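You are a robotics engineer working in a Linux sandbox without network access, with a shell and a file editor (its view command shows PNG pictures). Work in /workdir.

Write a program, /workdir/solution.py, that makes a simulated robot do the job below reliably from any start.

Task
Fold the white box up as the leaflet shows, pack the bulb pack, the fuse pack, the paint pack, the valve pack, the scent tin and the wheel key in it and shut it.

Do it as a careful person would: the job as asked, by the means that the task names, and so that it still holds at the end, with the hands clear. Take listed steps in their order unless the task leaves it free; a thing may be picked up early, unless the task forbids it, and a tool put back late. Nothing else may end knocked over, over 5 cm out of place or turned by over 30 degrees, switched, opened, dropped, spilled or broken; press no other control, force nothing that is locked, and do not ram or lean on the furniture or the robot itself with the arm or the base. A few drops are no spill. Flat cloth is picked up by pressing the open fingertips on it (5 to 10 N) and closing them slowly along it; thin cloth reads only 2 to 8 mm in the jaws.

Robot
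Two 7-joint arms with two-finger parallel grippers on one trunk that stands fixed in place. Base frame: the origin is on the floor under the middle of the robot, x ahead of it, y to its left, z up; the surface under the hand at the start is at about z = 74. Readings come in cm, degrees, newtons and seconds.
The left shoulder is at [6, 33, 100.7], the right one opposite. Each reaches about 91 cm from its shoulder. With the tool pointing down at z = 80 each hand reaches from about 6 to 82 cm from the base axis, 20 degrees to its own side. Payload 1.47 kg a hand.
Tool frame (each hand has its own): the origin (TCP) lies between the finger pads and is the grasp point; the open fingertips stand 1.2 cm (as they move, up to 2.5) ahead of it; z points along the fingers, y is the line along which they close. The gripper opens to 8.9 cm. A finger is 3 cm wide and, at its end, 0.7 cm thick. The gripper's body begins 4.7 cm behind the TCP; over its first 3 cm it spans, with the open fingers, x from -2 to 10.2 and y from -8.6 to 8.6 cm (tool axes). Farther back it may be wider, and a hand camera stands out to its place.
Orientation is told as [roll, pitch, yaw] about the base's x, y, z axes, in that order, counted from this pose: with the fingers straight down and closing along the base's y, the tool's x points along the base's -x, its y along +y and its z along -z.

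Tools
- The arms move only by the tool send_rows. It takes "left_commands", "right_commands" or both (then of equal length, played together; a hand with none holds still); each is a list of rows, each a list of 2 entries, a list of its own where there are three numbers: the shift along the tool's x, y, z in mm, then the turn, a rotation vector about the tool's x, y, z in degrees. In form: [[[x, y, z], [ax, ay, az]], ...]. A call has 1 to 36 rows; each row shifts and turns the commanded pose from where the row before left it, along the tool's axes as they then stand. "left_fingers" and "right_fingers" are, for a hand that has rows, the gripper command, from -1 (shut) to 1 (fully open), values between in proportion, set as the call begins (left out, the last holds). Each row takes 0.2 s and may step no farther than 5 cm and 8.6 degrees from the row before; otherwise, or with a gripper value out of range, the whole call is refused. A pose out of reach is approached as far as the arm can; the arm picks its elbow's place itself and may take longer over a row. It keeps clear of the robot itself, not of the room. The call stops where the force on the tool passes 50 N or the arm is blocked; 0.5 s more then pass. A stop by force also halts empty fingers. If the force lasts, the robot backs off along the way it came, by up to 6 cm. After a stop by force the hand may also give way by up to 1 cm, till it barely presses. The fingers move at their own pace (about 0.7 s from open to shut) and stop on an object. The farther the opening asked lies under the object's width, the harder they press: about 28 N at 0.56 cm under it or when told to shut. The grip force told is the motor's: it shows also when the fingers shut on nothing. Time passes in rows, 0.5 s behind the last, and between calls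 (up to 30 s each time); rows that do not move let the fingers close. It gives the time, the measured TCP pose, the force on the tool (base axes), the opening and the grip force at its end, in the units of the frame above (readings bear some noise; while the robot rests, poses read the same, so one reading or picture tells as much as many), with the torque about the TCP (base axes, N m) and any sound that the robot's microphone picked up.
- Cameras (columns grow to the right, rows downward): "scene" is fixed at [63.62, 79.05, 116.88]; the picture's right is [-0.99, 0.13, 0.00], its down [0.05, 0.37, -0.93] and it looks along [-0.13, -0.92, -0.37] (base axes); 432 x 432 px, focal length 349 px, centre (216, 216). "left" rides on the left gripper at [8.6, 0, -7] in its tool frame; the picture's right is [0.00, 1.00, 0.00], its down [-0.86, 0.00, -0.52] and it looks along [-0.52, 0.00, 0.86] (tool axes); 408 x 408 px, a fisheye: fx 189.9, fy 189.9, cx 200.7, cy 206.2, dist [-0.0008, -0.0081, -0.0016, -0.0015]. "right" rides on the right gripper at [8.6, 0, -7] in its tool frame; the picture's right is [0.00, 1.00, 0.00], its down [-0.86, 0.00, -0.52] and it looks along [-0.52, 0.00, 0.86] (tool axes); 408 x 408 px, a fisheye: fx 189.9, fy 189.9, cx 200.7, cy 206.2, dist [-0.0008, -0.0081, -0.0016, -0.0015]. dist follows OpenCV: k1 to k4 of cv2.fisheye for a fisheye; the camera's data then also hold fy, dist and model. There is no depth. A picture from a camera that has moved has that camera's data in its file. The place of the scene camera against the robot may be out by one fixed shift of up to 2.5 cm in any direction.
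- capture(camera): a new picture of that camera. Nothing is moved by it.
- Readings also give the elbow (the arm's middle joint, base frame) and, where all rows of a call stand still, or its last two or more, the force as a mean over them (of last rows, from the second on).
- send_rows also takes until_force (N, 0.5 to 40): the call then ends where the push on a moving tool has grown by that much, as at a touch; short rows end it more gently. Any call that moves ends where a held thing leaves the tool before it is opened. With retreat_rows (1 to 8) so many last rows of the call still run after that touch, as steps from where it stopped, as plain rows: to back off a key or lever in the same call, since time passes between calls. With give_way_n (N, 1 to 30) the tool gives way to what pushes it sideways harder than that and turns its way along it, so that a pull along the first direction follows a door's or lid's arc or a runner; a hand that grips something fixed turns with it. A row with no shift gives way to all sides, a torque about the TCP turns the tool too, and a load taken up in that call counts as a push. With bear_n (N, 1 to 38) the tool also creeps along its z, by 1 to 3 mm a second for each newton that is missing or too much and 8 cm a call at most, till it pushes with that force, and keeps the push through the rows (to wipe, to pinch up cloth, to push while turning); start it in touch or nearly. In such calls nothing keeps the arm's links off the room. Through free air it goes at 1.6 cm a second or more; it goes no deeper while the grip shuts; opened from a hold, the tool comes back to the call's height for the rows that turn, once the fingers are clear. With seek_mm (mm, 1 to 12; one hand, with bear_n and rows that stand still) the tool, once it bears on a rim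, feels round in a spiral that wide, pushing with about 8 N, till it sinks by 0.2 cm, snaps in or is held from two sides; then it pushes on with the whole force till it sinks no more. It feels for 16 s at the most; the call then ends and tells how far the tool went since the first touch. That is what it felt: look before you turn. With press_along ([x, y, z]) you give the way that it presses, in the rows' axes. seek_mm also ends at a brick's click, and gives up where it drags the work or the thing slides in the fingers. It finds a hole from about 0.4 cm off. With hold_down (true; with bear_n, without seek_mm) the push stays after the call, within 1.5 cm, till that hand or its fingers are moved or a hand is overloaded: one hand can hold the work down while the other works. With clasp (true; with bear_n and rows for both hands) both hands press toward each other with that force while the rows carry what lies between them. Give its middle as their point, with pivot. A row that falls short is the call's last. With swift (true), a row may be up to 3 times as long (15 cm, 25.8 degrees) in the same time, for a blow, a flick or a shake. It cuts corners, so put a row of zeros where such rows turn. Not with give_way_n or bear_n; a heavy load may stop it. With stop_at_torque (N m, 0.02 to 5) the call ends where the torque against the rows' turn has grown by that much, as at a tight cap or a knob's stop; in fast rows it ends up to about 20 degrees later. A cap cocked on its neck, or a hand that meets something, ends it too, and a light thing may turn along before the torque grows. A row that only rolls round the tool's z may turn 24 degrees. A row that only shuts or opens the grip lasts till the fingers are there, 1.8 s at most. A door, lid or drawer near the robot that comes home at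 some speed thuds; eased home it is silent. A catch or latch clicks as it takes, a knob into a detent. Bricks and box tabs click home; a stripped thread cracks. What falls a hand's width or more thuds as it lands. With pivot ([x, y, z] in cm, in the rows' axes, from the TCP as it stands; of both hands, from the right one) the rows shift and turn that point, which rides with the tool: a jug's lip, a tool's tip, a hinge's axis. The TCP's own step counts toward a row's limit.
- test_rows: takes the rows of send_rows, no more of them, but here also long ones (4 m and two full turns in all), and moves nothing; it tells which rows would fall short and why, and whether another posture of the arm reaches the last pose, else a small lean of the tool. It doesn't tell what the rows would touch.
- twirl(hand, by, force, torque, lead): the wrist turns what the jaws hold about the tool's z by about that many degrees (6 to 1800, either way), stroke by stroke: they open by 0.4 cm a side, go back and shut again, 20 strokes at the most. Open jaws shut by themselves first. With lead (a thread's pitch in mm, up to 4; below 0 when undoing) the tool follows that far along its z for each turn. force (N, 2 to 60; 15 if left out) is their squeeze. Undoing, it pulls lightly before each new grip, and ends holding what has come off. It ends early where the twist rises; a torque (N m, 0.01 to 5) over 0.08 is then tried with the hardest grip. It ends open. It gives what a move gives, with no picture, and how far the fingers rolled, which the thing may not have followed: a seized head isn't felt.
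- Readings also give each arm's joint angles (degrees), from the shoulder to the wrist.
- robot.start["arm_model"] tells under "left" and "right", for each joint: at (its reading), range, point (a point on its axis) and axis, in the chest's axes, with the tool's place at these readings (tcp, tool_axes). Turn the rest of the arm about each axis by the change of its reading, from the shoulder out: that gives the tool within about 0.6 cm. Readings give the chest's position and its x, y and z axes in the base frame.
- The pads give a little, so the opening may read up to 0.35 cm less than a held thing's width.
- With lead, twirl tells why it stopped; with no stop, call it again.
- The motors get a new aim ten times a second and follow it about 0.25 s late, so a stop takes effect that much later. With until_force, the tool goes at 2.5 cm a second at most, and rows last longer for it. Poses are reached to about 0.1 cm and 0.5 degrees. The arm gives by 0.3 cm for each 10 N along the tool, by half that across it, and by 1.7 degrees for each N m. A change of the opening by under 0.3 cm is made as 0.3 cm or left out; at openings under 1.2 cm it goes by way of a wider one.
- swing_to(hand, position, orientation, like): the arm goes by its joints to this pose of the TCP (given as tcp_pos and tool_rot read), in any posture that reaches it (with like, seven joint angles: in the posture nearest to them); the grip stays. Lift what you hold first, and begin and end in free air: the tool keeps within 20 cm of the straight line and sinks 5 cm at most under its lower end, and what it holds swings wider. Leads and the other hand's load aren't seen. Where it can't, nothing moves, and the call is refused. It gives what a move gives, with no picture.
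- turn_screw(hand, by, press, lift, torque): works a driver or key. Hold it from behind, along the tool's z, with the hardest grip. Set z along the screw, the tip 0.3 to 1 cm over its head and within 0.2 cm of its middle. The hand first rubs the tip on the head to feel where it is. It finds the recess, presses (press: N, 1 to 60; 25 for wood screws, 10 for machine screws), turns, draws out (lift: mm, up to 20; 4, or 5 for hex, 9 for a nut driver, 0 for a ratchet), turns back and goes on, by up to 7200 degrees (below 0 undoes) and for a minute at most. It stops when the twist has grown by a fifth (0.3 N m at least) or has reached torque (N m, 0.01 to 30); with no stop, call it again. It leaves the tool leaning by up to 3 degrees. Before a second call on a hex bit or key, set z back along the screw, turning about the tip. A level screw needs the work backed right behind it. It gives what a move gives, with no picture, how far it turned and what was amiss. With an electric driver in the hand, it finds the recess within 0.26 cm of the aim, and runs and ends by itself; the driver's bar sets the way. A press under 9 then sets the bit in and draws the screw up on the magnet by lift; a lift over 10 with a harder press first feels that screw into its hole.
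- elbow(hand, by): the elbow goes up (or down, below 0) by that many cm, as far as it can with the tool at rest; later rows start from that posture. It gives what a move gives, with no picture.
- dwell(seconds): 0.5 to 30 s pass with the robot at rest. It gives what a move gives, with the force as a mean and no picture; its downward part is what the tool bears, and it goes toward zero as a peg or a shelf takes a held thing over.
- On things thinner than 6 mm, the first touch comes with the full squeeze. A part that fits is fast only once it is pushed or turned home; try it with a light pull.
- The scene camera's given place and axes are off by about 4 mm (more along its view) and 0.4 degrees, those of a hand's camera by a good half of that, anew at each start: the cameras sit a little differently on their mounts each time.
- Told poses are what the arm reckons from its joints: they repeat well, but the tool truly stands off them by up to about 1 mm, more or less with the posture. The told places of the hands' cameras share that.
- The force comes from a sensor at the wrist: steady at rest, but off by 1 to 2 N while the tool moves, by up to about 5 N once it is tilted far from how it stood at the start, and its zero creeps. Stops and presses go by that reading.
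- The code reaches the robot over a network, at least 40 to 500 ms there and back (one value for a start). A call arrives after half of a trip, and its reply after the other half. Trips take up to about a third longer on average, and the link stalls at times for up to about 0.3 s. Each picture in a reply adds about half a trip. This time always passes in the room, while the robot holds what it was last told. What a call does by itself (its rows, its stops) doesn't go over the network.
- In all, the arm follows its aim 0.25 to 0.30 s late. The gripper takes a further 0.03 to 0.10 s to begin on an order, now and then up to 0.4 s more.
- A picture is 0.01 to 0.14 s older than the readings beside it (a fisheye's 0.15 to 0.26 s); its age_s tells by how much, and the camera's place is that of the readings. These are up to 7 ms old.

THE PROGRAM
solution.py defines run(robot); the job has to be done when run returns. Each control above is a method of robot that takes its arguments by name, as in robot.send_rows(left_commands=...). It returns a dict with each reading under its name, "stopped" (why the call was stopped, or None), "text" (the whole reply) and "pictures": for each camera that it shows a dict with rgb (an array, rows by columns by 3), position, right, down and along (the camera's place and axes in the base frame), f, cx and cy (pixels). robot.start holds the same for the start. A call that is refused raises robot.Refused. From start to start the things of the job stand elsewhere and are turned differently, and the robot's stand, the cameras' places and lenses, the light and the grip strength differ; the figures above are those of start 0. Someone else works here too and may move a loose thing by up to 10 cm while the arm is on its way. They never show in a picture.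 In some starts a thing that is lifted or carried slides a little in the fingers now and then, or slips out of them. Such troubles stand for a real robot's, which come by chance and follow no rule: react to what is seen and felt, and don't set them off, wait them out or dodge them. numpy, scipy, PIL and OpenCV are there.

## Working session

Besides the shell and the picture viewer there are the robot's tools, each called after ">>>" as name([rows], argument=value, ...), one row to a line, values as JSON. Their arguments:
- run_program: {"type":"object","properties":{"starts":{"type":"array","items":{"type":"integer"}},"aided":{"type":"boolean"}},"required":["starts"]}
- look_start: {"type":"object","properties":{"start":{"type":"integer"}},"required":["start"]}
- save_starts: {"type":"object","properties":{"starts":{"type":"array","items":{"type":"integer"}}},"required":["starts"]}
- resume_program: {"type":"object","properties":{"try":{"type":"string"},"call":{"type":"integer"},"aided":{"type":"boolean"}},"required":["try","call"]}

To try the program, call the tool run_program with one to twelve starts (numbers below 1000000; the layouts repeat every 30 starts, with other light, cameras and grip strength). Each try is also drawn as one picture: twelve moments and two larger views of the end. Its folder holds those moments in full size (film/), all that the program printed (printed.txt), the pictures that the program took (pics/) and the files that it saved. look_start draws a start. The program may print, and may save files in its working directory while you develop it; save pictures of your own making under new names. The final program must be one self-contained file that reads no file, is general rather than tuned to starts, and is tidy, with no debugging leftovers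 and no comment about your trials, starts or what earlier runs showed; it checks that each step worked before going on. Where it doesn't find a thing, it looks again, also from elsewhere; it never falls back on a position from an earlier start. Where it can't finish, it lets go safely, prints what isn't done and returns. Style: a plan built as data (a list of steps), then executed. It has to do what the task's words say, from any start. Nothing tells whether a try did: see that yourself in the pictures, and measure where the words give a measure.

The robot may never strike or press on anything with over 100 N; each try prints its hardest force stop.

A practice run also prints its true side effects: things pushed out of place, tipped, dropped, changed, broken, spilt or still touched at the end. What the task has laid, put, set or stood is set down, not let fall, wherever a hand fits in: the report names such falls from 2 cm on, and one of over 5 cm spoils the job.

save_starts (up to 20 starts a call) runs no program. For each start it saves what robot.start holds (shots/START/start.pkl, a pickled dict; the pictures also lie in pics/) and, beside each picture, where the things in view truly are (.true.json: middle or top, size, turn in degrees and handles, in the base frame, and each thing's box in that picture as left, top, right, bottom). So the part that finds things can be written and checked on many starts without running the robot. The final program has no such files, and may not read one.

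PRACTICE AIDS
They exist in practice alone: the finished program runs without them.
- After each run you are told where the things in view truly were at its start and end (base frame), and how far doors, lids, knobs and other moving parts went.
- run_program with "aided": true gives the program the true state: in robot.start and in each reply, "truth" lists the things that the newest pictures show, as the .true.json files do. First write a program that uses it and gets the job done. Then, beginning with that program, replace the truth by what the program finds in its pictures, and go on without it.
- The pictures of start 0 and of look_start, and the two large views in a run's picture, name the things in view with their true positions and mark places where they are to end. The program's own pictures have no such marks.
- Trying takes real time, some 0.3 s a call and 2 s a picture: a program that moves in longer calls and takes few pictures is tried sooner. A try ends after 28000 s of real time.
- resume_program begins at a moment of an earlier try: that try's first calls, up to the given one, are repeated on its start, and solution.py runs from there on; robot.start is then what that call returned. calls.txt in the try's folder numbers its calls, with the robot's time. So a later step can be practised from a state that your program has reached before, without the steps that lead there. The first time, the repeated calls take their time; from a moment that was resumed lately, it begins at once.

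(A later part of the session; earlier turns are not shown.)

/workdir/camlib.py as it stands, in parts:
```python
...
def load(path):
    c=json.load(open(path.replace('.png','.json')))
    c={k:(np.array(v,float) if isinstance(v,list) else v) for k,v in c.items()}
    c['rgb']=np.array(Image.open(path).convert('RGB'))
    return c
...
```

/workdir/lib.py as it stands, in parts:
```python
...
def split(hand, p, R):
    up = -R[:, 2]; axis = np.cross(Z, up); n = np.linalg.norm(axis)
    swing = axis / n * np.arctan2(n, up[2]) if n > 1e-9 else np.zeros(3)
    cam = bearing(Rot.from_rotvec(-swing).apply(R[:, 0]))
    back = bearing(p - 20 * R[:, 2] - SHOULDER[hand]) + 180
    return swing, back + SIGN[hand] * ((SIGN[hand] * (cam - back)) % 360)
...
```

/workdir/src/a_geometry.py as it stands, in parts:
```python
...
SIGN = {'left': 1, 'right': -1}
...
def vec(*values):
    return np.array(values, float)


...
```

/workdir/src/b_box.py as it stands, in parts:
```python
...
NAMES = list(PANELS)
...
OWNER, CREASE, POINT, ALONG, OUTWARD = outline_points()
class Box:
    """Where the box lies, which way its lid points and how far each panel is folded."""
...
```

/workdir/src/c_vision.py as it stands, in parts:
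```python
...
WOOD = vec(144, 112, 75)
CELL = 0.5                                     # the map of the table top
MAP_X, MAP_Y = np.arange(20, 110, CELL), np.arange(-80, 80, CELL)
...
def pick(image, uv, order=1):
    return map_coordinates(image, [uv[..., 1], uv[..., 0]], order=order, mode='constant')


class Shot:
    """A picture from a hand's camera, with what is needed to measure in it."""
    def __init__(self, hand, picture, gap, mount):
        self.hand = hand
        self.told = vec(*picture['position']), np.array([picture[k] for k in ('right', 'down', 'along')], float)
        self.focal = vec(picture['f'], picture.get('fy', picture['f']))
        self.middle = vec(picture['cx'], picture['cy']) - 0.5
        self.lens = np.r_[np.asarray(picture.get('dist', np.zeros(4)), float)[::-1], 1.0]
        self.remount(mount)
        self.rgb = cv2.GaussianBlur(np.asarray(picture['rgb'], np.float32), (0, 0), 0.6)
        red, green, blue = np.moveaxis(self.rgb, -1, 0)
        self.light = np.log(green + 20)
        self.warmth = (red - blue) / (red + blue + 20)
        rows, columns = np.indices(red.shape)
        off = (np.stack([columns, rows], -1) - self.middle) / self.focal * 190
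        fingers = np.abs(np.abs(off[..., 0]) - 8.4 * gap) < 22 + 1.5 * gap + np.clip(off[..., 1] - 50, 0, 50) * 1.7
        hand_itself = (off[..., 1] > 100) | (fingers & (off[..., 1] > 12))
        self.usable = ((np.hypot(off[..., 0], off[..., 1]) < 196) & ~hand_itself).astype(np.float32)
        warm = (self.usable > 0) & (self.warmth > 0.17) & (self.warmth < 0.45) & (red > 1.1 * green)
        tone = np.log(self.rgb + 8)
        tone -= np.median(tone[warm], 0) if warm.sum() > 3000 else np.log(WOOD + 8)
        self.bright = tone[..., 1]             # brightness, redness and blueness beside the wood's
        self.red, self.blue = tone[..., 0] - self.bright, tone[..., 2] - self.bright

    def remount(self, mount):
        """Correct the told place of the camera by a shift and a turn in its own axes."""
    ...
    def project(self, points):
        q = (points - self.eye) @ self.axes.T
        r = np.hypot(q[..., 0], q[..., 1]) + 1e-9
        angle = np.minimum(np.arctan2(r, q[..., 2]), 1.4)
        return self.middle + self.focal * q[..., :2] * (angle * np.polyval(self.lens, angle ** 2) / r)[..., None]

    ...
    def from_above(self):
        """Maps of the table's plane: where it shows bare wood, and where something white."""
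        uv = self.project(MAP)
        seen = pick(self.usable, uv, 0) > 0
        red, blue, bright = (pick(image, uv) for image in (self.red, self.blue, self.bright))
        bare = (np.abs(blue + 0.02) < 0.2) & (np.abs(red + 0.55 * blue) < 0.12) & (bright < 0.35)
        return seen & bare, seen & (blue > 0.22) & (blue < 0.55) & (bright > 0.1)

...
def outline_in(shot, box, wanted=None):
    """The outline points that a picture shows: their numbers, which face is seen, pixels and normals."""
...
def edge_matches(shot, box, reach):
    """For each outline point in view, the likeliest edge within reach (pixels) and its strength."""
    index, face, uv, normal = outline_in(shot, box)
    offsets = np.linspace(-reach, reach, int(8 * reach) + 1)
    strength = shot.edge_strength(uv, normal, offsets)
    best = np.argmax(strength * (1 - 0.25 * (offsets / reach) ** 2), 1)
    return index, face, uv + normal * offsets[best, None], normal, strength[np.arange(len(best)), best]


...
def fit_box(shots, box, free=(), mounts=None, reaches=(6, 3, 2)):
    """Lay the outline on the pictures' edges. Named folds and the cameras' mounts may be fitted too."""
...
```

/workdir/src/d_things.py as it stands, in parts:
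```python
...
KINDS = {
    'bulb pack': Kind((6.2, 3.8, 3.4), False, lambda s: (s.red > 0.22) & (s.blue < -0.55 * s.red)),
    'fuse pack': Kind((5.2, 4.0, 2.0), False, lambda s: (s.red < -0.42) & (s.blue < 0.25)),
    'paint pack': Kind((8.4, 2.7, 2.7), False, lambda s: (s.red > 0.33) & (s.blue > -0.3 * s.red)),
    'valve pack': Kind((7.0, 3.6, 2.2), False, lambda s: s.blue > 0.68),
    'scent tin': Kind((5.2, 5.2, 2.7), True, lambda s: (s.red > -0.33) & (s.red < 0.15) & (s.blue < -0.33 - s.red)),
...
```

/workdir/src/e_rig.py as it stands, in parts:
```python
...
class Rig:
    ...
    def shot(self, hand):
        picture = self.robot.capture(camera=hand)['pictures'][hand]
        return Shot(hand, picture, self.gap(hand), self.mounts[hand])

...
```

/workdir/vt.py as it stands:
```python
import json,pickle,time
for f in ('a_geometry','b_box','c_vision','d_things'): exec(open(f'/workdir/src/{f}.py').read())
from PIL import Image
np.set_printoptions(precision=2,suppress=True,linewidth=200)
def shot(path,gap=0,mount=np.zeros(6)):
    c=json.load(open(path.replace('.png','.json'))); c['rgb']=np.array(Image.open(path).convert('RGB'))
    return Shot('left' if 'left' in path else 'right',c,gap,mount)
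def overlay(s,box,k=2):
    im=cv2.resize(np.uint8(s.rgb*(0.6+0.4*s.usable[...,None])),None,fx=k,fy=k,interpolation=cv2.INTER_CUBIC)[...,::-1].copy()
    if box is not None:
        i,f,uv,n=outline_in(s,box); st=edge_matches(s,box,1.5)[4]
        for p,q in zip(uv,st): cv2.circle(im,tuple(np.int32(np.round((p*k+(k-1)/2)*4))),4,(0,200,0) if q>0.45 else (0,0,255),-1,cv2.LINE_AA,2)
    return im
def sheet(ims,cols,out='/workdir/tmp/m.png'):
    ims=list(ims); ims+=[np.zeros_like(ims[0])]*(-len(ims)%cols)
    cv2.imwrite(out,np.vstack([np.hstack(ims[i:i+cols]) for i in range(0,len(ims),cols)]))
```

>>> run_program(starts=[1,14,16,21,25,26], aided=true)

```text
start 1: the program ran to its end; ended at 31 s after 20 calls; force stops 0; side effects: none; picture: runs/045_start1/film.png
truly, at the start (base frame, cm): white box middle [62.6, -14.9, 74.1], turned -6.0 degrees; bulb pack middle [80.9, -36.2, 75.7], turned -39.0 degrees; white box inside top [62.6, -14.8, 74.3], turned -6.0 degrees; fuse pack middle [68.1, -47.3, 75.0], turned 18.0 degrees; paint pack middle [52.2, -49.0, 75.3], turned 111.0 degrees; valve pack middle [57.4, 39.4, 75.1], turned -100.0 degrees; scent tin middle [81.6, 18.1, 75.3], turned -147.0 degrees; wheel key middle [48.2, 5.9, 75.8], turned -166.0 degrees; white box left lid wing middle [53.3, 7.1, 74.1], turned to 0.0 degrees (shut 90.0, open 0.0); white box lid flap middle [65.8, 15.1, 74.1], turned to 0.0 degrees (shut 90.0, open 0.0); white box lid middle [64.8, 5.6, 74.1], turned to 0.0 degrees (shut 90.0, open 0.0); white box left back ear middle [51.2, -3.2, 74.1], turned to 0.0 degrees (shut 90.0, open 0.0); white box back wall middle [63.7, -4.4, 74.1], turned to -0.0 degrees (shut 90.0, open 0.0); white box left front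 ear middle [49.0, -24.3, 74.1], turned to -0.0 degrees (shut 90.0, open 0.0); white box right lid wing middle [76.3, 4.7, 74.1], turned to 0.0 degrees (shut 90.0, open 0.0); white box left side middle [50.1, -13.6, 74.1], turned to 0.0 degrees (shut 90.0, open 0.0)
truly, at the end (base frame, cm): white box middle [62.6, -14.9, 74.1], turned -6.0 degrees; bulb pack middle [80.9, -36.2, 75.7], turned -39.0 degrees; white box inside top [62.6, -14.8, 74.3], turned -6.0 degrees; fuse pack middle [68.1, -47.3, 75.0], turned 18.0 degrees; paint pack middle [52.2, -49.0, 75.3], turned 111.0 degrees; valve pack middle [57.4, 39.4, 75.1], turned -100.0 degrees; scent tin middle [81.6, 18.1, 75.3], turned -147.0 degrees; wheel key middle [48.2, 5.9, 75.8], turned -166.0 degrees; white box left lid wing middle [53.3, 7.1, 74.1], turned to 0.0 degrees (shut 90.0, open 0.0); white box left back ear middle [51.2, -3.2, 74.1], turned to 0.0 degrees (shut 90.0, open 0.0); white box lid middle [64.8, 5.6, 74.1], turned to 0.0 degrees (shut 90.0, open 0.0); white box inner wall middle [60.9, -30.9, 74.1], turned to -0.0 degrees (shut 90.0, open 0.0); white box lid flap middle [65.8, 15.1, 74.1], turned to 0.0 degrees (shut 90.0, open 0.0); white box left side middle [50.1, -13.6, 74.1], turned to 0.0 degrees (shut 90.0, open 0.0); white box back wall middle [63.7, -4.4, 74.1], turned to -0.0 degrees (shut 90.0, open 0.0); white box left front ear middle [49.0, -24.3, 74.1], turned to -0.0 degrees (shut 90.0, open 0.0)
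truly, parts that move: white box left lid wing turns from 90 (shut) to 0 (open) degrees: 0 at the start, 0 to 0 on the way, 0 at the end; white box lid flap turns from 90 (shut) to 0 (open) degrees: 0 at the start, 0 to 0 on the way, 0 at the end; white box lid turns from 90 (shut) to 0 (open) degrees: 0 at the start, 0 to 0 on the way, 0 at the end; white box left back ear turns from 90 (shut) to 0 (open) degrees: 0 at the start, 0 to 0 on the way, 0 at the end; white box back wall turns from 90 (shut) to 0 (open) degrees: -0 at the start, -0 to -0 on the way, -0 at the end; white box left front ear turns from 90 (shut) to 0 (open) degrees: -0 at the start, -0 to -0 on the way, -0 at the end; white box right lid wing turns from 90 (shut) to 0 (open) degrees: 0 at the start, 0 to 0 on the way, 0 at the end; white box left side turns from 90 (shut) to 0 (open) degrees: 0 at the start, 0 to 0 on the way, 0 at the end
edge 44.75
30.0

start 14: the program ran to its end; ended at 28 s after 20 calls; force stops 0; side effects: none; picture: runs/045_start14/film.png
truly, at the start (base frame, cm): white box middle [50.1, 5.3, 74.1], turned 178.0 degrees; bulb pack middle [66.3, -34.0, 75.7], turned -81.0 degrees; white box inside top [50.1, 5.1, 74.3], turned 178.0 degrees; fuse pack middle [52.0, -43.1, 75.0], turned -97.0 degrees; paint pack middle [40.9, -45.3, 75.3], turned 106.0 degrees; valve pack middle [43.5, 29.8, 75.1], turned -173.0 degrees; scent tin middle [57.1, 46.4, 75.3], turned 168.0 degrees; wheel key middle [37.7, 37.2, 75.8], turned -81.0 degrees; white box right lid wing middle [38.0, -15.3, 74.1], turned to 0.0 degrees (shut 90.0, open 0.0); white box lid middle [49.5, -15.4, 74.1], turned to 0.0 degrees (shut 90.0, open 0.0); white box lid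 flap middle [49.2, -25.0, 74.1], turned to 0.0 degrees (shut 90.0, open 0.0); white box right front ear middle [37.9, 16.4, 74.1], turned to -0.0 degrees (shut 90.0, open 0.0); white box inner wall middle [50.6, 21.3, 74.1], turned to 0.0 degrees (shut 90.0, open 0.0); white box wall top middle [50.5, 18.6, 74.1], turned to -0.0 degrees (shut 90.0, open 0.0); white box right back ear middle [37.3, -4.9, 74.1], turned to 0.0 degrees (shut 90.0, open 0.0); white box back wall middle [49.8, -5.3, 74.1], turned to -0.0 degrees (shut 90.0, open 0.0)
truly, at the end (base frame, cm): white box middle [50.1, 5.3, 74.1], turned 178.0 degrees; bulb pack middle [66.3, -34.0, 75.7], turned -81.0 degrees; white box inside top [50.1, 5.1, 74.3], turned 178.0 degrees; fuse pack middle [52.0, -43.1, 75.0], turned -97.0 degrees; paint pack middle [40.9, -45.3, 75.3], turned 106.0 degrees; valve pack middle [43.5, 29.8, 75.1], turned -173.0 degrees; scent tin middle [57.1, 46.4, 75.3], turned 168.0 degrees; wheel key middle [37.7, 37.2, 75.8], turned -81.0 degrees; white box right front ear middle [37.9, 16.4, 74.1], turned to -0.0 degrees (shut 90.0, open 0.0); white box lid flap middle [49.2, -25.0, 74.1], turned to 0.0 degrees (shut 90.0, open 0.0); white box inner wall middle [50.6, 21.3, 74.1], turned to 0.0 degrees (shut 90.0, open 0.0); white box wall top middle [50.5, 18.6, 74.1], turned to -0.0 degrees (shut 90.0, open 0.0); white box front wall middle [50.4, 15.8, 74.1], turned to -0.0 degrees (shut 90.0, open 0.0); white box right lid wing middle [38.0, -15.3, 74.1], turned to 0.0 degrees (shut 90.0, open 0.0); white box lid middle [49.5, -15.4, 74.1], turned to 0.0 degrees (shut 90.0, open 0.0); white box right side middle [37.6, 5.6, 74.1], turned to 0.0 degrees (shut 90.0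, open 0.0)
truly, parts that move: white box right lid wing turns from 90 (shut) to 0 (open) degrees: 0 at the start, 0 to 0 on the way, 0 at the end; white box lid turns from 90 (shut) to 0 (open) degrees: 0 at the start, 0 to 0 on the way, 0 at the end; white box lid flap turns from 90 (shut) to 0 (open) degrees: 0 at the start, 0 to 0 on the way, 0 at the end; white box right front ear turns from 90 (shut) to 0 (open) degrees: -0 at the start, -0 to -0 on the way, -0 at the end; white box inner wall turns from 90 (shut) to 0 (open) degrees: 0 at the start, 0 to 0 on the way, 0 at the end; white box wall top turns from 90 (shut) to 0 (open) degrees: -0 at the start, -0 to -0 on the way, -0 at the end; white box right back ear turns from 90 (shut) to 0 (open) degrees: 0 at the start, 0 to 0 on the way, 0 at the end; white box back wall turns from 90 (shut) to 0 (open) degrees: -0 at the start, -0 to -0 on the way, -0 at the end
edge 31.25
27.4

start 16: the program ran to its end; ended at 30 s after 20 calls; force stops 0; side effects: none; picture: runs/045_start16/film.png
truly, at the start (base frame, cm): white box middle [58.8, -12.9, 74.1], turned 12.0 degrees; bulb pack middle [63.2, -35.1, 75.7], turned 16.0 degrees; white box inside top [58.7, -12.7, 74.3], turned 12.0 degrees; fuse pack middle [74.3, -44.7, 75.0], turned 177.0 degrees; paint pack middle [56.5, -44.4, 75.3], turned 34.0 degrees; valve pack middle [87.4, 27.3, 75.1], turned -169.0 degrees; scent tin middle [49.2, 30.4, 75.3], turned 9.0 degrees; wheel key middle [50.4, 23.0, 75.8], turned 88.0 degrees; white box lid middle [54.6, 7.3, 74.1], turned to 0.0 degrees (shut 90.0, open 0.0); white box lid flap middle [52.7, 16.7, 74.1], turned to 0.0 degrees (shut 90.0, open 0.0); white box left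 lid wing middle [43.3, 5.3, 74.1], turned to 0.0 degrees (shut 90.0, open 0.0); white box back wall middle [56.7, -2.5, 74.1], turned to -0.0 degrees (shut 90.0, open 0.0); white box right lid wing middle [65.9, 9.9, 74.1], turned to 0.0 degrees (shut 90.0, open 0.0); white box left back ear middle [44.4, -5.1, 74.1], turned to 0.0 degrees (shut 90.0, open 0.0); white box right back ear middle [69.0, -0.1, 74.1], turned to 0.0 degrees (shut 90.0, open 0.0); white box left side middle [46.5, -15.4, 74.1], turned to 0.0 degrees (shut 90.0, open 0.0)
truly, at the end (base frame, cm): white box middle [58.8, -12.9, 74.1], turned 12.0 degrees; bulb pack middle [63.2, -35.1, 75.7], turned 16.0 degrees; white box inside top [58.7, -12.7, 74.3], turned 12.0 degrees; fuse pack middle [74.3, -44.7, 75.0], turned 177.0 degrees; paint pack middle [56.5, -44.4, 75.3], turned 34.0 degrees; valve pack middle [87.4, 27.3, 75.1], turned -169.0 degrees; scent tin middle [49.2, 30.4, 75.3], turned 9.0 degrees; wheel key middle [50.4, 23.0, 75.8], turned 88.0 degrees; white box lid flap middle [52.7, 16.7, 74.1], turned to 0.0 degrees (shut 90.0, open 0.0); white box inner wall middle [62.0, -28.6, 74.1], turned to -0.0 degrees (shut 90.0, open 0.0); white box left front ear middle [48.6, -25.9, 74.1], turned to -0.0 degrees (shut 90.0, open 0.0); white box lid middle [54.6, 7.3, 74.1], turned to 0.0 degrees (shut 90.0, open 0.0); white box left lid wing middle [43.3, 5.3, 74.1], turned to 0.0 degrees (shut 90.0, open 0.0); white box wall top middle [61.4, -25.9, 74.1], turned to -0.0 degrees (shut 90.0, open 0.0); white box front wall middle [60.9, -23.3, 74.1], turned to -0.0 degrees (shut 90.0, open 0.0); white box right lid wing middle [65.9, 9.9, 74.1], turned to 0.0 degrees (shut 90.0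, open 0.0)
truly, parts that move: white box lid turns from 90 (shut) to 0 (open) degrees: 0 at the start, 0 to 0 on the way, 0 at the end; white box lid flap turns from 90 (shut) to 0 (open) degrees: 0 at the start, 0 to 0 on the way, 0 at the end; white box left lid wing turns from 90 (shut) to 0 (open) degrees: 0 at the start, 0 to 0 on the way, 0 at the end; white box back wall turns from 90 (shut) to 0 (open) degrees: -0 at the start, -0 to -0 on the way, -0 at the end; white box right lid wing turns from 90 (shut) to 0 (open) degrees: 0 at the start, 0 to 0 on the way, 0 at the end; white box left back ear turns from 90 (shut) to 0 (open) degrees: 0 at the start, 0 to 0 on the way, 0 at the end; white box right back ear turns from 90 (shut) to 0 (open) degrees: 0 at the start, 0 to 0 on the way, 0 at the end; white box left side turns from 90 (shut) to 0 (open) degrees: 0 at the start, 0 to 0 on the way, 0 at the end
edge 40.25
29.2

start 21: the program ran to its end; ended at 36 s after 20 calls; force stops 0; side effects: none; picture: runs/045_start21/film.png
truly, at the start (base frame, cm): white box middle [58.2, 7.8, 74.1], turned -177.0 degrees; bulb pack middle [87.7, -29.8, 75.7], turned -153.0 degrees; white box inside top [58.2, 7.7, 74.3], turned -177.0 degrees; fuse pack middle [82.4, -38.7, 75.0], turned 5.0 degrees; paint pack middle [53.5, -39.7, 75.3], turned 16.0 degrees; valve pack middle [57.7, 40.5, 75.1], turned -100.0 degrees; scent tin middle [79.9, 24.2, 75.3], turned 177.0 degrees; wheel key middle [48.1, 30.7, 75.8], turned 41.0 degrees; white box lid flap middle [60.0, -22.4, 74.1], turned to 0.0 degrees (shut 90.0, open 0.0); white box lid middle [59.4, -12.8, 74.1], turned to 0.0 degrees (shut 90.0, open 0.0); white box right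 lid wing middle [47.9, -13.8, 74.1], turned to 0.0 degrees (shut 90.0, open 0.0); white box left lid wing middle [71.0, -12.4, 74.1], turned to 0.0 degrees (shut 90.0, open 0.0); white box back wall middle [58.8, -2.7, 74.1], turned to -0.0 degrees (shut 90.0, open 0.0); white box right front ear middle [45.0, 17.8, 74.1], turned to -0.0 degrees (shut 90.0, open 0.0); white box right back ear middle [46.3, -3.4, 74.1], turned to 0.0 degrees (shut 90.0, open 0.0); white box left back ear middle [71.3, -1.9, 74.1], turned to 0.0 degrees (shut 90.0, open 0.0)
truly, at the end (base frame, cm): white box middle [58.2, 7.8, 74.1], turned -177.0 degrees; bulb pack middle [87.7, -29.8, 75.7], turned -153.0 degrees; white box inside top [58.2, 7.7, 74.3], turned -177.0 degrees; fuse pack middle [82.4, -38.7, 75.0], turned 5.0 degrees; paint pack middle [53.5, -39.7, 75.3], turned 16.0 degrees; valve pack middle [57.7, 40.5, 75.1], turned -100.0 degrees; scent tin middle [79.9, 24.2, 75.3], turned 177.0 degrees; wheel key middle [48.1, 30.7, 75.8], turned 41.0 degrees; white box right front ear middle [45.0, 17.8, 74.1], turned to -0.0 degrees (shut 90.0, open 0.0); white box inner wall middle [57.2, 23.8, 74.1], turned to 0.0 degrees (shut 90.0, open 0.0); white box wall top middle [57.4, 21.1, 74.1], turned to -0.0 degrees (shut 90.0, open 0.0); white box front wall middle [57.5, 18.4, 74.1], turned to -0.0 degrees (shut 90.0, open 0.0); white box lid flap middle [60.0, -22.4, 74.1], turned to 0.0 degrees (shut 90.0, open 0.0); white box right side middle [45.6, 7.1, 74.1], turned to 0.0 degrees (shut 90.0, open 0.0); white box right lid wing middle [47.9, -13.8, 74.1], turned to 0.0 degrees (shut 90.0, open 0.0); white box lid middle [59.4, -12.8, 74.1], turned to 0.0 degrees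 (shut 90.0, open 0.0)
truly, parts that move: white box lid flap turns from 90 (shut) to 0 (open) degrees: 0 at the start, 0 to 0 on the way, 0 at the end; white box lid turns from 90 (shut) to 0 (open) degrees: 0 at the start, 0 to 0 on the way, 0 at the end; white box right lid wing turns from 90 (shut) to 0 (open) degrees: 0 at the start, 0 to 0 on the way, 0 at the end; white box left lid wing turns from 90 (shut) to 0 (open) degrees: 0 at the start, 0 to 0 on the way, 0 at the end; white box back wall turns from 90 (shut) to 0 (open) degrees: -0 at the start, -0 to -0 on the way, -0 at the end; white box right front ear turns from 90 (shut) to 0 (open) degrees: -0 at the start, -0 to -0 on the way, -0 at the end; white box right back ear turns from 90 (shut) to 0 (open) degrees: 0 at the start, 0 to 0 on the way, 0 at the end; white box left back ear turns from 90 (shut) to 0 (open) degrees: 0 at the start, 0 to 0 on the way, 0 at the end
edge 40.25
34.7

start 25: the program ran to its end; ended at 32 s after 20 calls; force stops 0; side effects: none; picture: runs/045_start25/film.png
truly, at the start (base frame, cm): white box middle [47.1, -13.7, 74.1], turned -12.0 degrees; bulb pack middle [64.1, -32.3, 75.7], turned -18.0 degrees; white box inside top [47.2, -13.5, 74.3], turned -12.0 degrees; fuse pack middle [54.4, -49.5, 75.0], turned 3.0 degrees; paint pack middle [47.4, -41.1, 75.3], turned -8.0 degrees; valve pack middle [51.1, 29.0, 75.1], turned 118.0 degrees; scent tin middle [64.8, 34.2, 75.3], turned 32.0 degrees; wheel key middle [39.1, 28.7, 75.8], turned -97.0 degrees; white box left lid wing middle [40.3, 9.3, 74.1], turned to 0.0 degrees (shut 90.0, open 0.0); white box lid middle [51.5, 6.5, 74.1], turned to 0.0 degrees (shut 90.0, open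 0.0); white box lid flap middle [53.6, 15.9, 74.1], turned to 0.0 degrees (shut 90.0, open 0.0); white box left back ear middle [37.1, -0.7, 74.1], turned to 0.0 degrees (shut 90.0, open 0.0); white box back wall middle [49.4, -3.3, 74.1], turned to -0.0 degrees (shut 90.0, open 0.0); white box right lid wing middle [62.9, 4.3, 74.1], turned to 0.0 degrees (shut 90.0, open 0.0); white box right back ear middle [61.6, -6.1, 74.1], turned to 0.0 degrees (shut 90.0, open 0.0); white box left side middle [34.8, -11.0, 74.1], turned to 0.0 degrees (shut 90.0, open 0.0)
truly, at the end (base frame, cm): white box middle [47.1, -13.7, 74.1], turned -12.0 degrees; bulb pack middle [64.1, -32.3, 75.7], turned -18.0 degrees; white box inside top [47.2, -13.5, 74.3], turned -12.0 degrees; fuse pack middle [54.4, -49.5, 75.0], turned 3.0 degrees; paint pack middle [47.4, -41.1, 75.3], turned -8.0 degrees; valve pack middle [51.1, 29.0, 75.1], turned 118.0 degrees; scent tin middle [64.8, 34.2, 75.3], turned 32.0 degrees; wheel key middle [39.1, 28.7, 75.8], turned -97.0 degrees; white box inner wall middle [43.7, -29.3, 74.1], turned to -0.0 degrees (shut 90.0, open 0.0); white box wall top middle [44.3, -26.7, 74.1], turned to -0.0 degrees (shut 90.0, open 0.0); white box front wall middle [44.9, -24.0, 74.1], turned to -0.0 degrees (shut 90.0, open 0.0); white box right front ear middle [57.1, -26.8, 74.1], turned to -0.0 degrees (shut 90.0, open 0.0); white box left lid wing middle [40.3, 9.3, 74.1], turned to 0.0 degrees (shut 90.0, open 0.0); white box left front ear middle [32.6, -21.5, 74.1], turned to -0.0 degrees (shut 90.0, open 0.0); white box lid flap middle [53.6, 15.9, 74.1], turned to 0.0 degrees (shut 90.0, open 0.0); white box lid middle [51.5, 6.5, 74.1], turned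 to 0.0 degrees (shut 90.0, open 0.0)
truly, parts that move: white box left lid wing turns from 90 (shut) to 0 (open) degrees: 0 at the start, 0 to 0 on the way, 0 at the end; white box lid turns from 90 (shut) to 0 (open) degrees: 0 at the start, 0 to 0 on the way, 0 at the end; white box lid flap turns from 90 (shut) to 0 (open) degrees: 0 at the start, 0 to 0 on the way, 0 at the end; white box left back ear turns from 90 (shut) to 0 (open) degrees: 0 at the start, 0 to 0 on the way, 0 at the end; white box back wall turns from 90 (shut) to 0 (open) degrees: -0 at the start, -0 to -0 on the way, -0 at the end; white box right lid wing turns from 90 (shut) to 0 (open) degrees: 0 at the start, 0 to 0 on the way, 0 at the end; white box right back ear turns from 90 (shut) to 0 (open) degrees: 0 at the start, 0 to 0 on the way, 0 at the end; white box left side turns from 90 (shut) to 0 (open) degrees: 0 at the start, 0 to 0 on the way, 0 at the end
edge 30.75
30.8

start 26: the program ran to its end; ended at 27 s after 20 calls; force stops 0; side effects: none; picture: runs/045_start26/film.png
truly, at the start (base frame, cm): white box middle [60.1, -18.6, 74.1], turned 25.0 degrees; bulb pack middle [51.2, -60.3, 75.7], turned -130.0 degrees; white box inside top [60.1, -18.5, 74.3], turned 25.0 degrees; fuse pack middle [58.5, -51.6, 75.0], turned -142.0 degrees; paint pack middle [50.6, -42.6, 75.3], turned 167.0 degrees; valve pack middle [75.1, 12.4, 75.1], turned -63.0 degrees; scent tin middle [49.9, 30.3, 75.3], turned 77.0 degrees; wheel key middle [47.4, 21.3, 75.8], turned -169.0 degrees; white box lid flap middle [47.6, 8.9, 74.1], turned to 0.0 degrees (shut 90.0, open 0.0); white box lid middle [51.6, 0.1, 74.1], turned to -0.0 degrees (shut 90.0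, open 0.0); white box left front ear middle [53.2, -33.6, 74.1], turned to -0.0 degrees (shut 90.0, open 0.0); white box left lid wing middle [40.9, -4.4, 74.1], turned to 0.0 degrees (shut 90.0, open 0.0); white box right lid wing middle [62.0, 5.2, 74.1], turned to 0.0 degrees (shut 90.0, open 0.0); white box left side middle [48.7, -23.8, 74.1], turned to 0.0 degrees (shut 90.0, open 0.0); white box back wall middle [55.8, -9.0, 74.1], turned to -0.0 degrees (shut 90.0, open 0.0); white box inner wall middle [66.8, -33.2, 74.1], turned to -0.0 degrees (shut 90.0, open 0.0)
truly, at the end (base frame, cm): white box middle [60.1, -18.6, 74.1], turned 25.0 degrees; bulb pack middle [51.2, -60.3, 75.7], turned -130.0 degrees; white box inside top [60.1, -18.5, 74.3], turned 25.0 degrees; fuse pack middle [58.5, -51.6, 75.0], turned -142.0 degrees; paint pack middle [50.6, -42.6, 75.3], turned 167.0 degrees; valve pack middle [75.1, 12.4, 75.1], turned -63.0 degrees; scent tin middle [49.9, 30.3, 75.3], turned 77.0 degrees; wheel key middle [47.4, 21.3, 75.8], turned -169.0 degrees; white box left front ear middle [53.2, -33.6, 74.1], turned to -0.0 degrees (shut 90.0, open 0.0); white box lid flap middle [47.6, 8.9, 74.1], turned to 0.0 degrees (shut 90.0, open 0.0); white box left side middle [48.7, -23.8, 74.1], turned to 0.0 degrees (shut 90.0, open 0.0); white box inner wall middle [66.8, -33.2, 74.1], turned to -0.0 degrees (shut 90.0, open 0.0); white box wall top middle [65.7, -30.7, 74.1], turned to -0.0 degrees (shut 90.0, open 0.0); white box front wall middle [64.5, -28.3, 74.1], turned to -0.0 degrees (shut 90.0, open 0.0); white box lid middle [51.6, 0.1, 74.1], turned to -0.0 degrees (shut 90.0, open 0.0); white box right lid wing middle [62.0, 5.2, 74.1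], turned to 0.0 degrees (shut 90.0, open 0.0)
truly, parts that move: white box lid flap turns from 90 (shut) to 0 (open) degrees: 0 at the start, 0 to 0 on the way, 0 at the end; white box lid turns from 90 (shut) to 0 (open) degrees: -0 at the start, -0 to -0 on the way, -0 at the end; white box left front ear turns from 90 (shut) to 0 (open) degrees: -0 at the start, -0 to -0 on the way, -0 at the end; white box left lid wing turns from 90 (shut) to 0 (open) degrees: 0 at the start, 0 to 0 on the way, 0 at the end; white box right lid wing turns from 90 (shut) to 0 (open) degrees: 0 at the start, 0 to 0 on the way, 0 at the end; white box left side turns from 90 (shut) to 0 (open) degrees: 0 at the start, 0 to 0 on the way, 0 at the end; white box back wall turns from 90 (shut) to 0 (open) degrees: -0 at the start, -0 to -0 on the way, -0 at the end; white box inner wall turns from 90 (shut) to 0 (open) degrees: -0 at the start, -0 to -0 on the way, -0 at the end
edge 40.25
26.9
```

```bash
ls /workdir/runs | tail -7
```

```text
044_start28
045_start1
045_start14
045_start16
045_start21
045_start25
045_start26
```

```bash
cd /workdir && cat > tmp/t4.py <<'EOF'
exec(open('/workdir/vt.py').read())
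import glob
D={int(d.split('start')[1]):pickle.load(open(d+'/data.pkl','rb')) for d in sorted(glob.glob('runs/045_*'))}
EOF
cat > tmp/t5.py <<'EOF'
exec(open('/workdir/tmp/t4.py').read())
ims=[]
for tag,h,pic,gap,T,j in D[16]:
    ims.append(overlay(Shot(h,pic,gap,np.zeros(6)),None,1)); print(tag,h,j)
sheet(ims,4)
EOF
python tmp/t5.py
```

```text
survey left [-9.1, -16.7, 8.5, 131.0, 3.6, 45.8, -2.6]
survey right [11.2, -17.2, -10.3, 131.6, -4.6, 45.2, 3.3]
cal0 left [0.6, -7.8, 25.8, 119.1, 3.6, 68.1, 24.9]
cal0 right [14.4, 0.0, -6.6, 111.4, -0.1, 68.6, 7.8]
cal120 left [-4.5, 11.8, 20.6, 97.8, -4.2, 71.1, -103.1]
cal120 right [1.5, 25.1, -3.4, 78.1, 1.7, 76.6, -122.0]
bulb pack right [2.8, 9.4, -4.9, 127.7, 1.9, 28.0, -1.6]
valve pack left [-8.5, 36.0, 15.7, 89.0, -13.7, 41.7, 8.3]
fuse pack right [-3.7, 29.9, -7.0, 97.6, 5.6, 37.6, -3.6]
scent tin left [-12.9, -16.3, 17.9, 156.0, 10.7, 24.8, -7.5]
paint pack right [-2.4, 0.2, -10.3, 139.5, 0.1, 25.2, -0.3]
wheel key left [-8.4, -11.9, 22.3, 151.6, 9.8, 24.7, -6.8]
```

View /workdir/tmp/m.png

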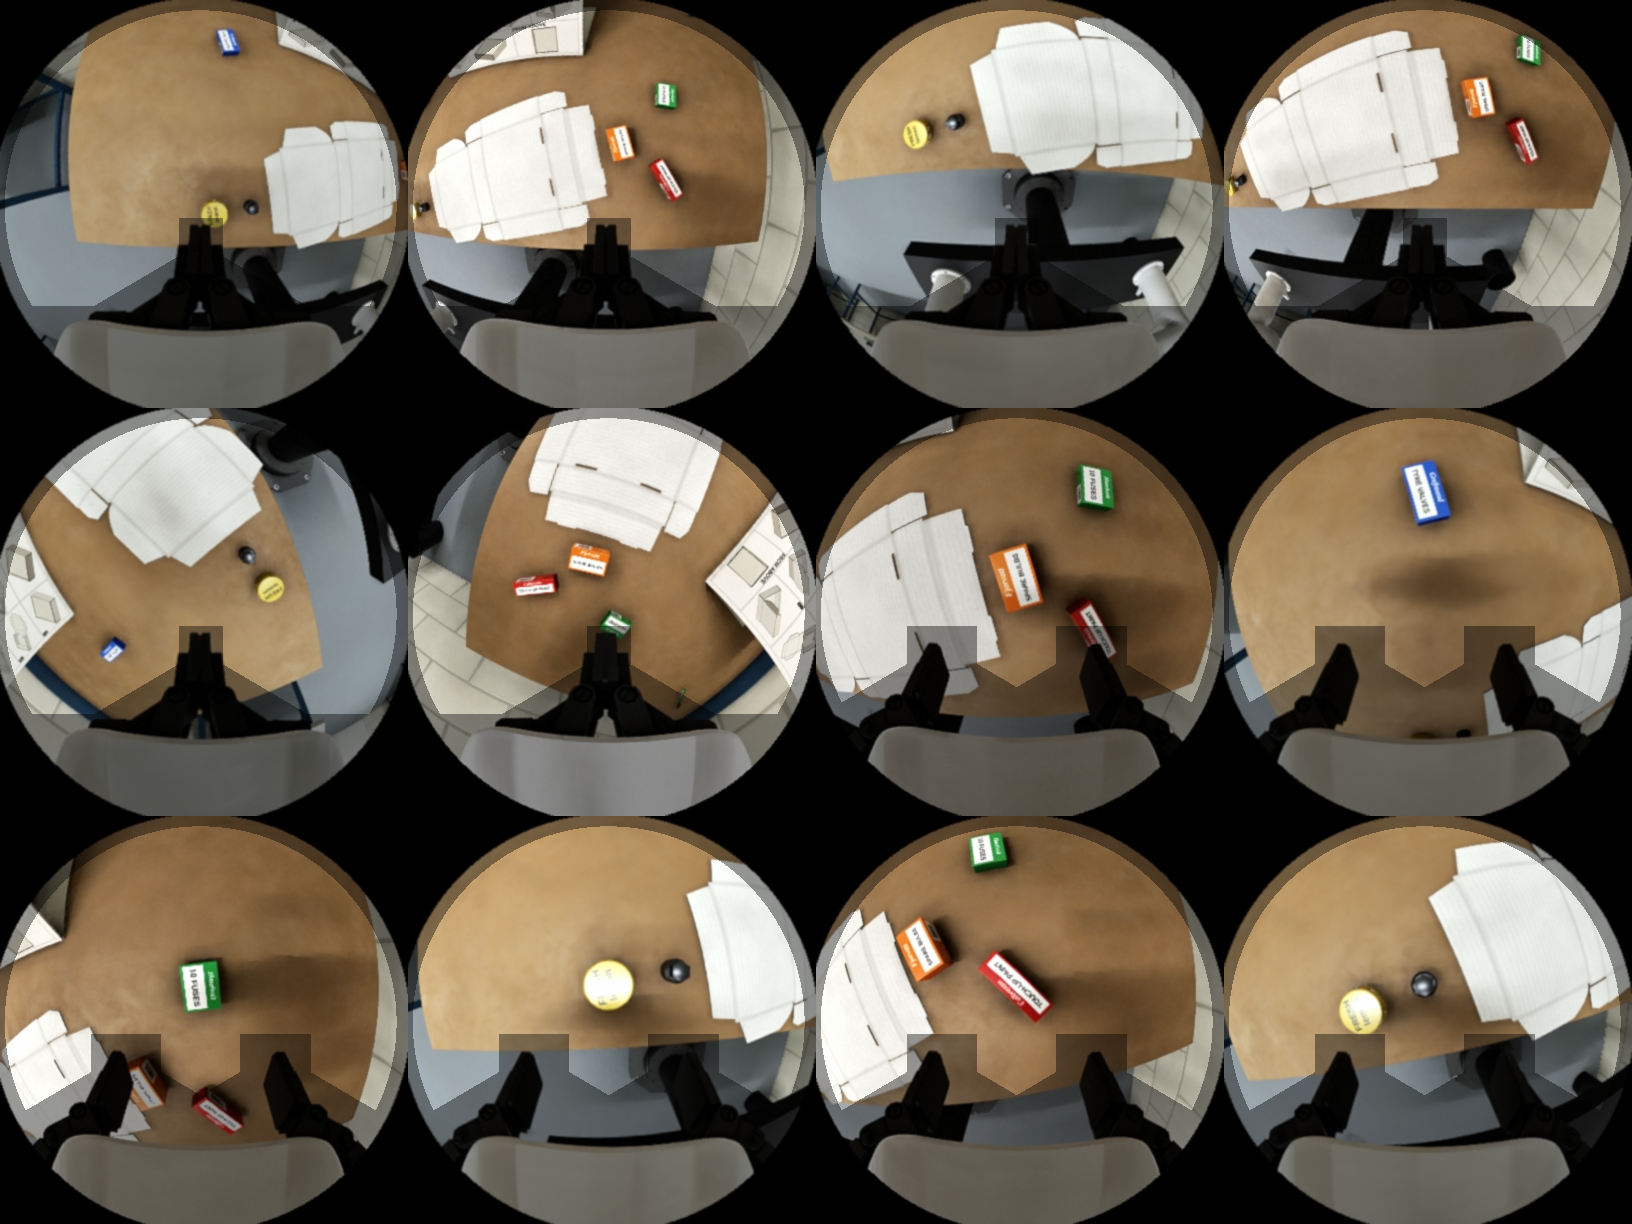

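```bash
cd /workdir && cat > tmp/t6.py <<'EOF'
exec(open('/workdir/tmp/t4.py').read())
for s,d in D.items():
    b=d[0][4]['white box']; tb=Box(*b['centre'][:2],b['yaw']+90)
    def S(tags,m): return [Shot(h,pic,gap,m[h]) for tag,h,pic,gap,T,j in d if tag in tags]
    def st(m): return [shot(f'runs/045_start{s}/pics/000_{h}.png',8.87,m[h]) for h in SIGN]
    for name,tags,start in (('none',None,0),('cal',('cal0','cal120'),0),('survey+start',('survey',),1),('all',('survey','cal0','cal120'),1)):
        m={h:np.zeros(6) for h in SIGN}; t=time.time(); r=tb
        if tags: r=fit_box(S(tags,m)+(st(m) if start else []),tb,mounts=m)
        e=[(fit_box([x],tb).centre-tb.centre)[:2] for x in S(('cal0',),m)]
        print(s,'%-13s'%name,(r.centre-tb.centre)[:2],*e,'%.1fs'%(time.time()-t),m['left'],m['right'] if name=='all' else '')
EOF
python tmp/t6.py
```

```text
1 none          [0. 0.] [-0.15  0.03] [-0.02 -0.17] 0.2s [0. 0. 0. 0. 0. 0.] 
1 cal           [0.01 0.02] [0.04 0.12] [ 0.03 -0.14] 0.8s [-0.12 -0.15 -0.    0.03 -0.1   0.12] 
1 survey+start  [-0.06  0.12] [-0.11  0.13] [-0.18  0.03] 0.9s [-0.07  0.16 -0.   -0.22 -0.    0.08] 
1 all           [-0.05  0.09] [-0.05  0.11] [-0.08 -0.03] 1.2s [-0.05 -0.02 -0.   -0.02 -0.02  0.13] [-0.16 -0.16  0.6  -0.03 -0.22  0.17]
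14 none          [0. 0.] [-0.09  0.08] [ 0.02 -0.45] 0.2s [0. 0. 0. 0. 0. 0.] 
14 cal           [ 0.07 -0.07] [0.09 0.03] [ 0.09 -0.15] 0.6s [ 0.17 -0.13 -0.08 -0.03  0.13  0.11] 
14 survey+start  [ 0.03 -0.09] [ 0.01 -0.05] [-0.04 -0.1 ] 0.7s [ 0.24  0.07  0.04 -0.3   0.16  0.03] 
14 all           [ 0.03 -0.08] [ 0.05 -0.  ] [ 0.03 -0.11] 0.8s [ 0.19 -0.04  0.   -0.17  0.14  0.04] [-0.03 -0.13  0.11  0.04  0.41  0.24]
16 none          [0. 0.] [ 0.03 -0.11] [ 0.05 -0.24] 0.2s [0. 0. 0. 0. 0. 0.] 
16 cal           [-0.08 -0.15] [-0.08 -0.04] [-0.04 -0.24] 0.6s [ 0.05 -0.14  0.38  0.16  0.3  -0.07] 
16 survey+start  [-0.09  0.05] [-0.32 -0.21] [-0.08  0.04] 0.6s [ 0.32  0.13  0.55  0.    0.49 -0.05] 
16 all           [-0.15 -0.09] [-0.19 -0.09] [-0.11 -0.15] 1.0s [ 0.11 -0.17  0.36  0.34  0.37 -0.12] [0.02 0.08 0.05 0.03 0.06 0.25]
21 none          [0. 0.] [-0.18  0.06] [-0.18 -0.24] 0.2s [0. 0. 0. 0. 0. 0.] 
21 cal           [-0.09 -0.04] [-0.07  0.1 ] [-0.06 -0.14] 0.6s [ 0.06  0.05 -0.34  0.07  0.06  0.2 ] 
21 survey+start  [-0.14 -0.14] [-0.21 -0.02] [-0.13 -0.23] 0.8s [ 0.3   0.28 -0.3  -0.11  0.28  0.18] 
21 all           [-0.13 -0.1 ] [-0.14  0.03] [-0.11 -0.16] 1.0s [ 0.21  0.08 -0.34  0.11  0.21  0.2 ] [-0.02 -0.17  0.05 -0.03  0.    0.22]
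25 none          [0. 0.] [0.25 0.57] [-0.53 -0.28] 0.2s [0. 0. 0. 0. 0. 0.] 
25 cal           [-0.09  0.2 ] [-0.02  0.32] [-0.11 -0.08] 0.8s [ 0.15 -0.24  0.29  0.2   0.06 -0.51] 
25 survey+start  [-0.14  0.  ] [-0.01  0.58] [-0.35 -0.09] 0.8s [-0.12  0.01  0.28 -0.07  0.02 -0.42] 
25 all           [-0.13  0.25] [-0.08  0.29] [-0.21  0.08] 1.1s [ 0.21 -0.06  0.33  0.04  0.1  -0.47] [-0.37 -0.27  0.12 -0.02  0.27 -0.38]
26 none          [0. 0.] [0.11 0.05] [-0.06 -0.19] 0.2s [0. 0. 0. 0. 0. 0.] 
26 cal           [-0.02  0.02] [-0.02  0.14] [ 0.05 -0.07] 0.7s [-0.08 -0.06  0.36  0.14  0.01 -0.02] 
26 survey+start  [-0.07  0.02] [-0.15  0.13] [-0.1  -0.04] 0.8s [-0.1   0.33  0.34 -0.28 -0.03 -0.03] 
26 all           [-0.07  0.04] [-0.08  0.11] [-0.05 -0.02] 1.0s [-0.11  0.01  0.39  0.08 -0.06 -0.1 ] [-0.04  0.01 -0.06 -0.04  0.09  0.23]
```

```bash
cd /workdir && cat > tmp/t7.py <<'EOF'
exec(open('/workdir/tmp/t4.py').read())
em=edge_matches
for B in (0,0.3,0.6,0.9):
  def edge_matches(shot,box,reach):
    i,f,t,n,st=em(shot,box,reach); return i,f,t-n*B,n,st
  out=[]; acc={}
  for s,d in D.items():
    b=d[0][4]['white box']; tb=Box(*b['centre'][:2],b['yaw']+90)
    def S(tags,m): return [Shot(h,pic,gap,m[h]) for tag,h,pic,gap,T,j in d if tag in tags]
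    m={h:np.zeros(6) for h in SIGN}
    sh=S(('survey','cal0','cal120'),m); r=fit_box(sh,tb,mounts=m,reaches=(6,3,2,2))
    res=[]
    for x in sh:
        i,f,uv,n=outline_in(x,r); _,_,t,_,st=edge_matches(x,r,2); e=np.sum((t-uv)*n,1); k=st>0.45; res+=list(e[k])
        for ii,ee in zip(i[k],e[k]): acc.setdefault((NAMES[OWNER[ii]],tuple(np.round(OUTWARD[ii][:2],1))),[]).append(ee*0.18)
    e=[(fit_box([x],tb).centre-tb.centre)[:2] for x in S(('cal0',),m)]
    print(B,s,(r.centre-tb.centre)[:2],*e,'res %.2f %.2f'%(np.mean(res),np.std(res)),m['left'][2].round(2),m['right'][2].round(2))
  if B==0.6:
    for k,v in acc.items():
        if len(v)>60: print(k[0],[float(x) for x in k[1]],len(v),'%.2f'%np.median(v),end=' | ')
    print()
EOF
python tmp/t7.py
```

```text
0 1 [-0.03  0.06] [0.   0.09] [-0.05 -0.03] res 0.15 0.38 -0.08 0.52
0 14 [ 0.05 -0.07] [ 0.06 -0.03] [ 0.06 -0.1 ] res 0.09 0.31 -0.12 0.04
0 16 [-0.1  -0.12] [-0.14 -0.09] [-0.07 -0.18] res 0.13 0.35 0.27 -0.0
0 21 [-0.12 -0.05] [-0.13  0.03] [-0.09 -0.09] res 0.09 0.33 -0.36 0.06
0 25 [-0.17  0.39] [-0.11  0.31] [-0.26  0.31] res 0.11 0.34 0.27 0.21
0 26 [-0.03  0.03] [-0.03  0.1 ] [-0.01 -0.01] res 0.11 0.32 0.36 -0.16
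0.3 1 [0.01 0.01] [0.04 0.07] [ 0.01 -0.09] res -0.02 0.35 -0.2 0.37
0.3 14 [ 0.07 -0.06] [ 0.1  -0.03] [ 0.1  -0.09] res -0.09 0.31 -0.21 -0.06
0.3 16 [-0.08 -0.13] [-0.11 -0.1 ] [-0.03 -0.18] res -0.04 0.33 0.17 -0.14
0.3 21 [-0.09 -0.03] [-0.08  0.04] [-0.04 -0.08] res -0.08 0.32 -0.49 -0.05
0.3 25 [-0.1  0.2] [-0.02  0.23] [-0.13  0.07] res 0.04 0.37 0.05 -0.06
0.3 26 [0.   0.02] [0.02 0.09] [ 0.03 -0.01] res -0.07 0.32 0.25 -0.32
0.6 1 [ 0.02 -0.  ] [0.05 0.04] [ 0.05 -0.07] res -0.20 0.41 -0.28 0.22
0.6 14 [ 0.09 -0.05] [ 0.11 -0.04] [ 0.13 -0.07] res -0.25 0.40 -0.3 -0.15
0.6 16 [-0.07 -0.13] [-0.07 -0.11] [-0.02 -0.16] res -0.22 0.41 0.09 -0.28
0.6 21 [-0.08 -0.02] [-0.06  0.04] [-0.01 -0.06] res -0.25 0.40 -0.6 -0.14
0.6 25 [-0.09  0.17] [-0.    0.21] [-0.08  0.05] res -0.12 0.38 -0.07 -0.21
0.6 26 [0.02 0.01] [0.07 0.09] [0.04 0.01] res -0.23 0.40 0.16 -0.49
inner wall [0.0, -1.0] 663 -0.02 | back wall [1.0, 0.0] 234 -0.06 | back wall [-1.0, 0.0] 201 -0.06 | flap [1.0, 0.3] 154 -0.02 | flap [0.0, 1.0] 700 -0.02 | flap [-1.0, 0.3] 177 0.03 | far side [1.0, 0.0] 678 -0.02 | far back ear [1.0, 0.0] 135 -0.06 | far back ear [0.9, 0.5] 76 -0.02 | far back ear [0.0, 1.0] 131 -0.02 | far back ear [-1.0, 0.0] 255 -0.20 | far wing [0.9, -0.5] 130 -0.02 | far wing [1.0, 0.0] 330 -0.02 | far wing [0.4, 0.9] 152 0.03 | near side [-1.0, 0.0] 688 -0.02 | near front ear [-1.0, 0.0] 170 -0.02 | near front ear [-0.9, -0.4] 83 -0.02 | near front ear [0.0, -1.0] 139 0.03 | near back ear [0.0, 1.0] 145 -0.02 | near back ear [-0.9, 0.5] 76 -0.02 | near back ear [-1.0, 0.0] 120 -0.06 | near back ear [1.0, 0.0] 215 -0.20 | near wing [-0.4, 0.9] 179 0.03 | near wing [-1.0, 0.0] 390 -0.02 | near wing [-0.9, -0.5] 150 -0.02 | front wall [1.0, 0.0] 93 -0.06 | front wall [-1.0, 0.0] 97 -0.06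 | inner wall [1.0, -0.1] 147 -0.02 | inner wall [-1.0, -0.1] 165 -0.02 | far front ear [0.0, -1.0] 102 0.03 | far front ear [1.0, 0.0] 122 -0.06 | far front ear [-1.0, 0.0] 124 -0.24 | near front ear [1.0, 0.0] 133 -0.24 | 
0.9 1 [ 0.02 -0.01] [0.06 0.03] [ 0.06 -0.06] res -0.34 0.53 -0.37 0.09
0.9 14 [ 0.1  -0.05] [ 0.13 -0.05] [ 0.17 -0.05] res -0.41 0.54 -0.4 -0.26
0.9 16 [-0.06 -0.14] [-0.04 -0.12] [-0.01 -0.14] res -0.37 0.54 0.01 -0.43
0.9 21 [-0.07 -0.01] [-0.04  0.03] [ 0.01 -0.03] res -0.41 0.55 -0.7 -0.25
0.9 25 [-0.09  0.16] [-0.01  0.21] [-0.05  0.07] res -0.27 0.45 -0.18 -0.36
0.9 26 [0.03 0.02] [0.08 0.07] [0.04 0.02] res -0.39 0.55 0.06 -0.65
```

```bash
cd /workdir && python - <<'EOF'
import re
p='src/c_vision.py'; s=open(p).read()
s=s.replace("""    return index, face, uv + normal * offsets[best, None], normal, strength[np.arange(len(best)), best]""",
"""    return index, face, uv + normal * (offsets[best, None] - GLARE), normal, strength[np.arange(len(best)), best]""")
s=s.replace("""CELL = 0.5 ""","""GLARE = 0.3                                    # pixels by which white card looks larger than it is
CELL = 0.5 """)
s=s.replace("""        self.red, self.blue = tone[..., 0] - self.bright, tone[..., 2] - self.bright
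""","""        self.red, self.blue = tone[..., 0] - self.bright, tone[..., 2] - self.bright
        self.wood = (np.abs(self.blue + 0.02) < 0.2) & (np.abs(self.red + 0.55 * self.blue) < 0.12)
""")
s=s.replace("""        red, blue, bright = (pick(image, uv) for image in (self.red, self.blue, self.bright))
        bare = (np.abs(blue + 0.02) < 0.2) & (np.abs(red + 0.55 * blue) < 0.12) & (bright < 0.35)
        return seen & bare, seen & (blue > 0.22) & (blue < 0.55) & (bright > 0.1)""","""        wood, blue, bright = (pick(np.float32(image), uv) for image in (self.wood, self.blue, self.bright))
        return seen & (wood > 0.5), seen & (blue > 0.22) & (blue < 0.55) & (bright > 0.1)""")
open(p,'w').write(s)
EOF
cat > tmp/t8.py <<'EOF'
exec(open('/workdir/tmp/t4.py').read())
ims=[]
for s,d in D.items():
  row=[];row2=[]
  for tag,h,pic,gap,T,j in d:
    if tag not in KINDS: continue
    x=Shot(h,pic,gap,np.zeros(6)); u,v=np.int32(x.project(vec(*T[tag]['centre']))); v=max(v,45)
    c=lambda im:cv2.resize(im[v-45:v+45,u-45:u+45],None,fx=1.5,fy=1.5,interpolation=cv2.INTER_NEAREST)
    m=np.zeros((408,408,3),np.uint8); m[x.wood]=(40,80,120); m[KINDS[tag].colour(x)]=(0,255,0)
    ims+=[c(np.uint8(x.rgb)[...,::-1]),c(m)]
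sheet(ims,12)
EOF
python tmp/t8.py
```

```text
(no output)
```

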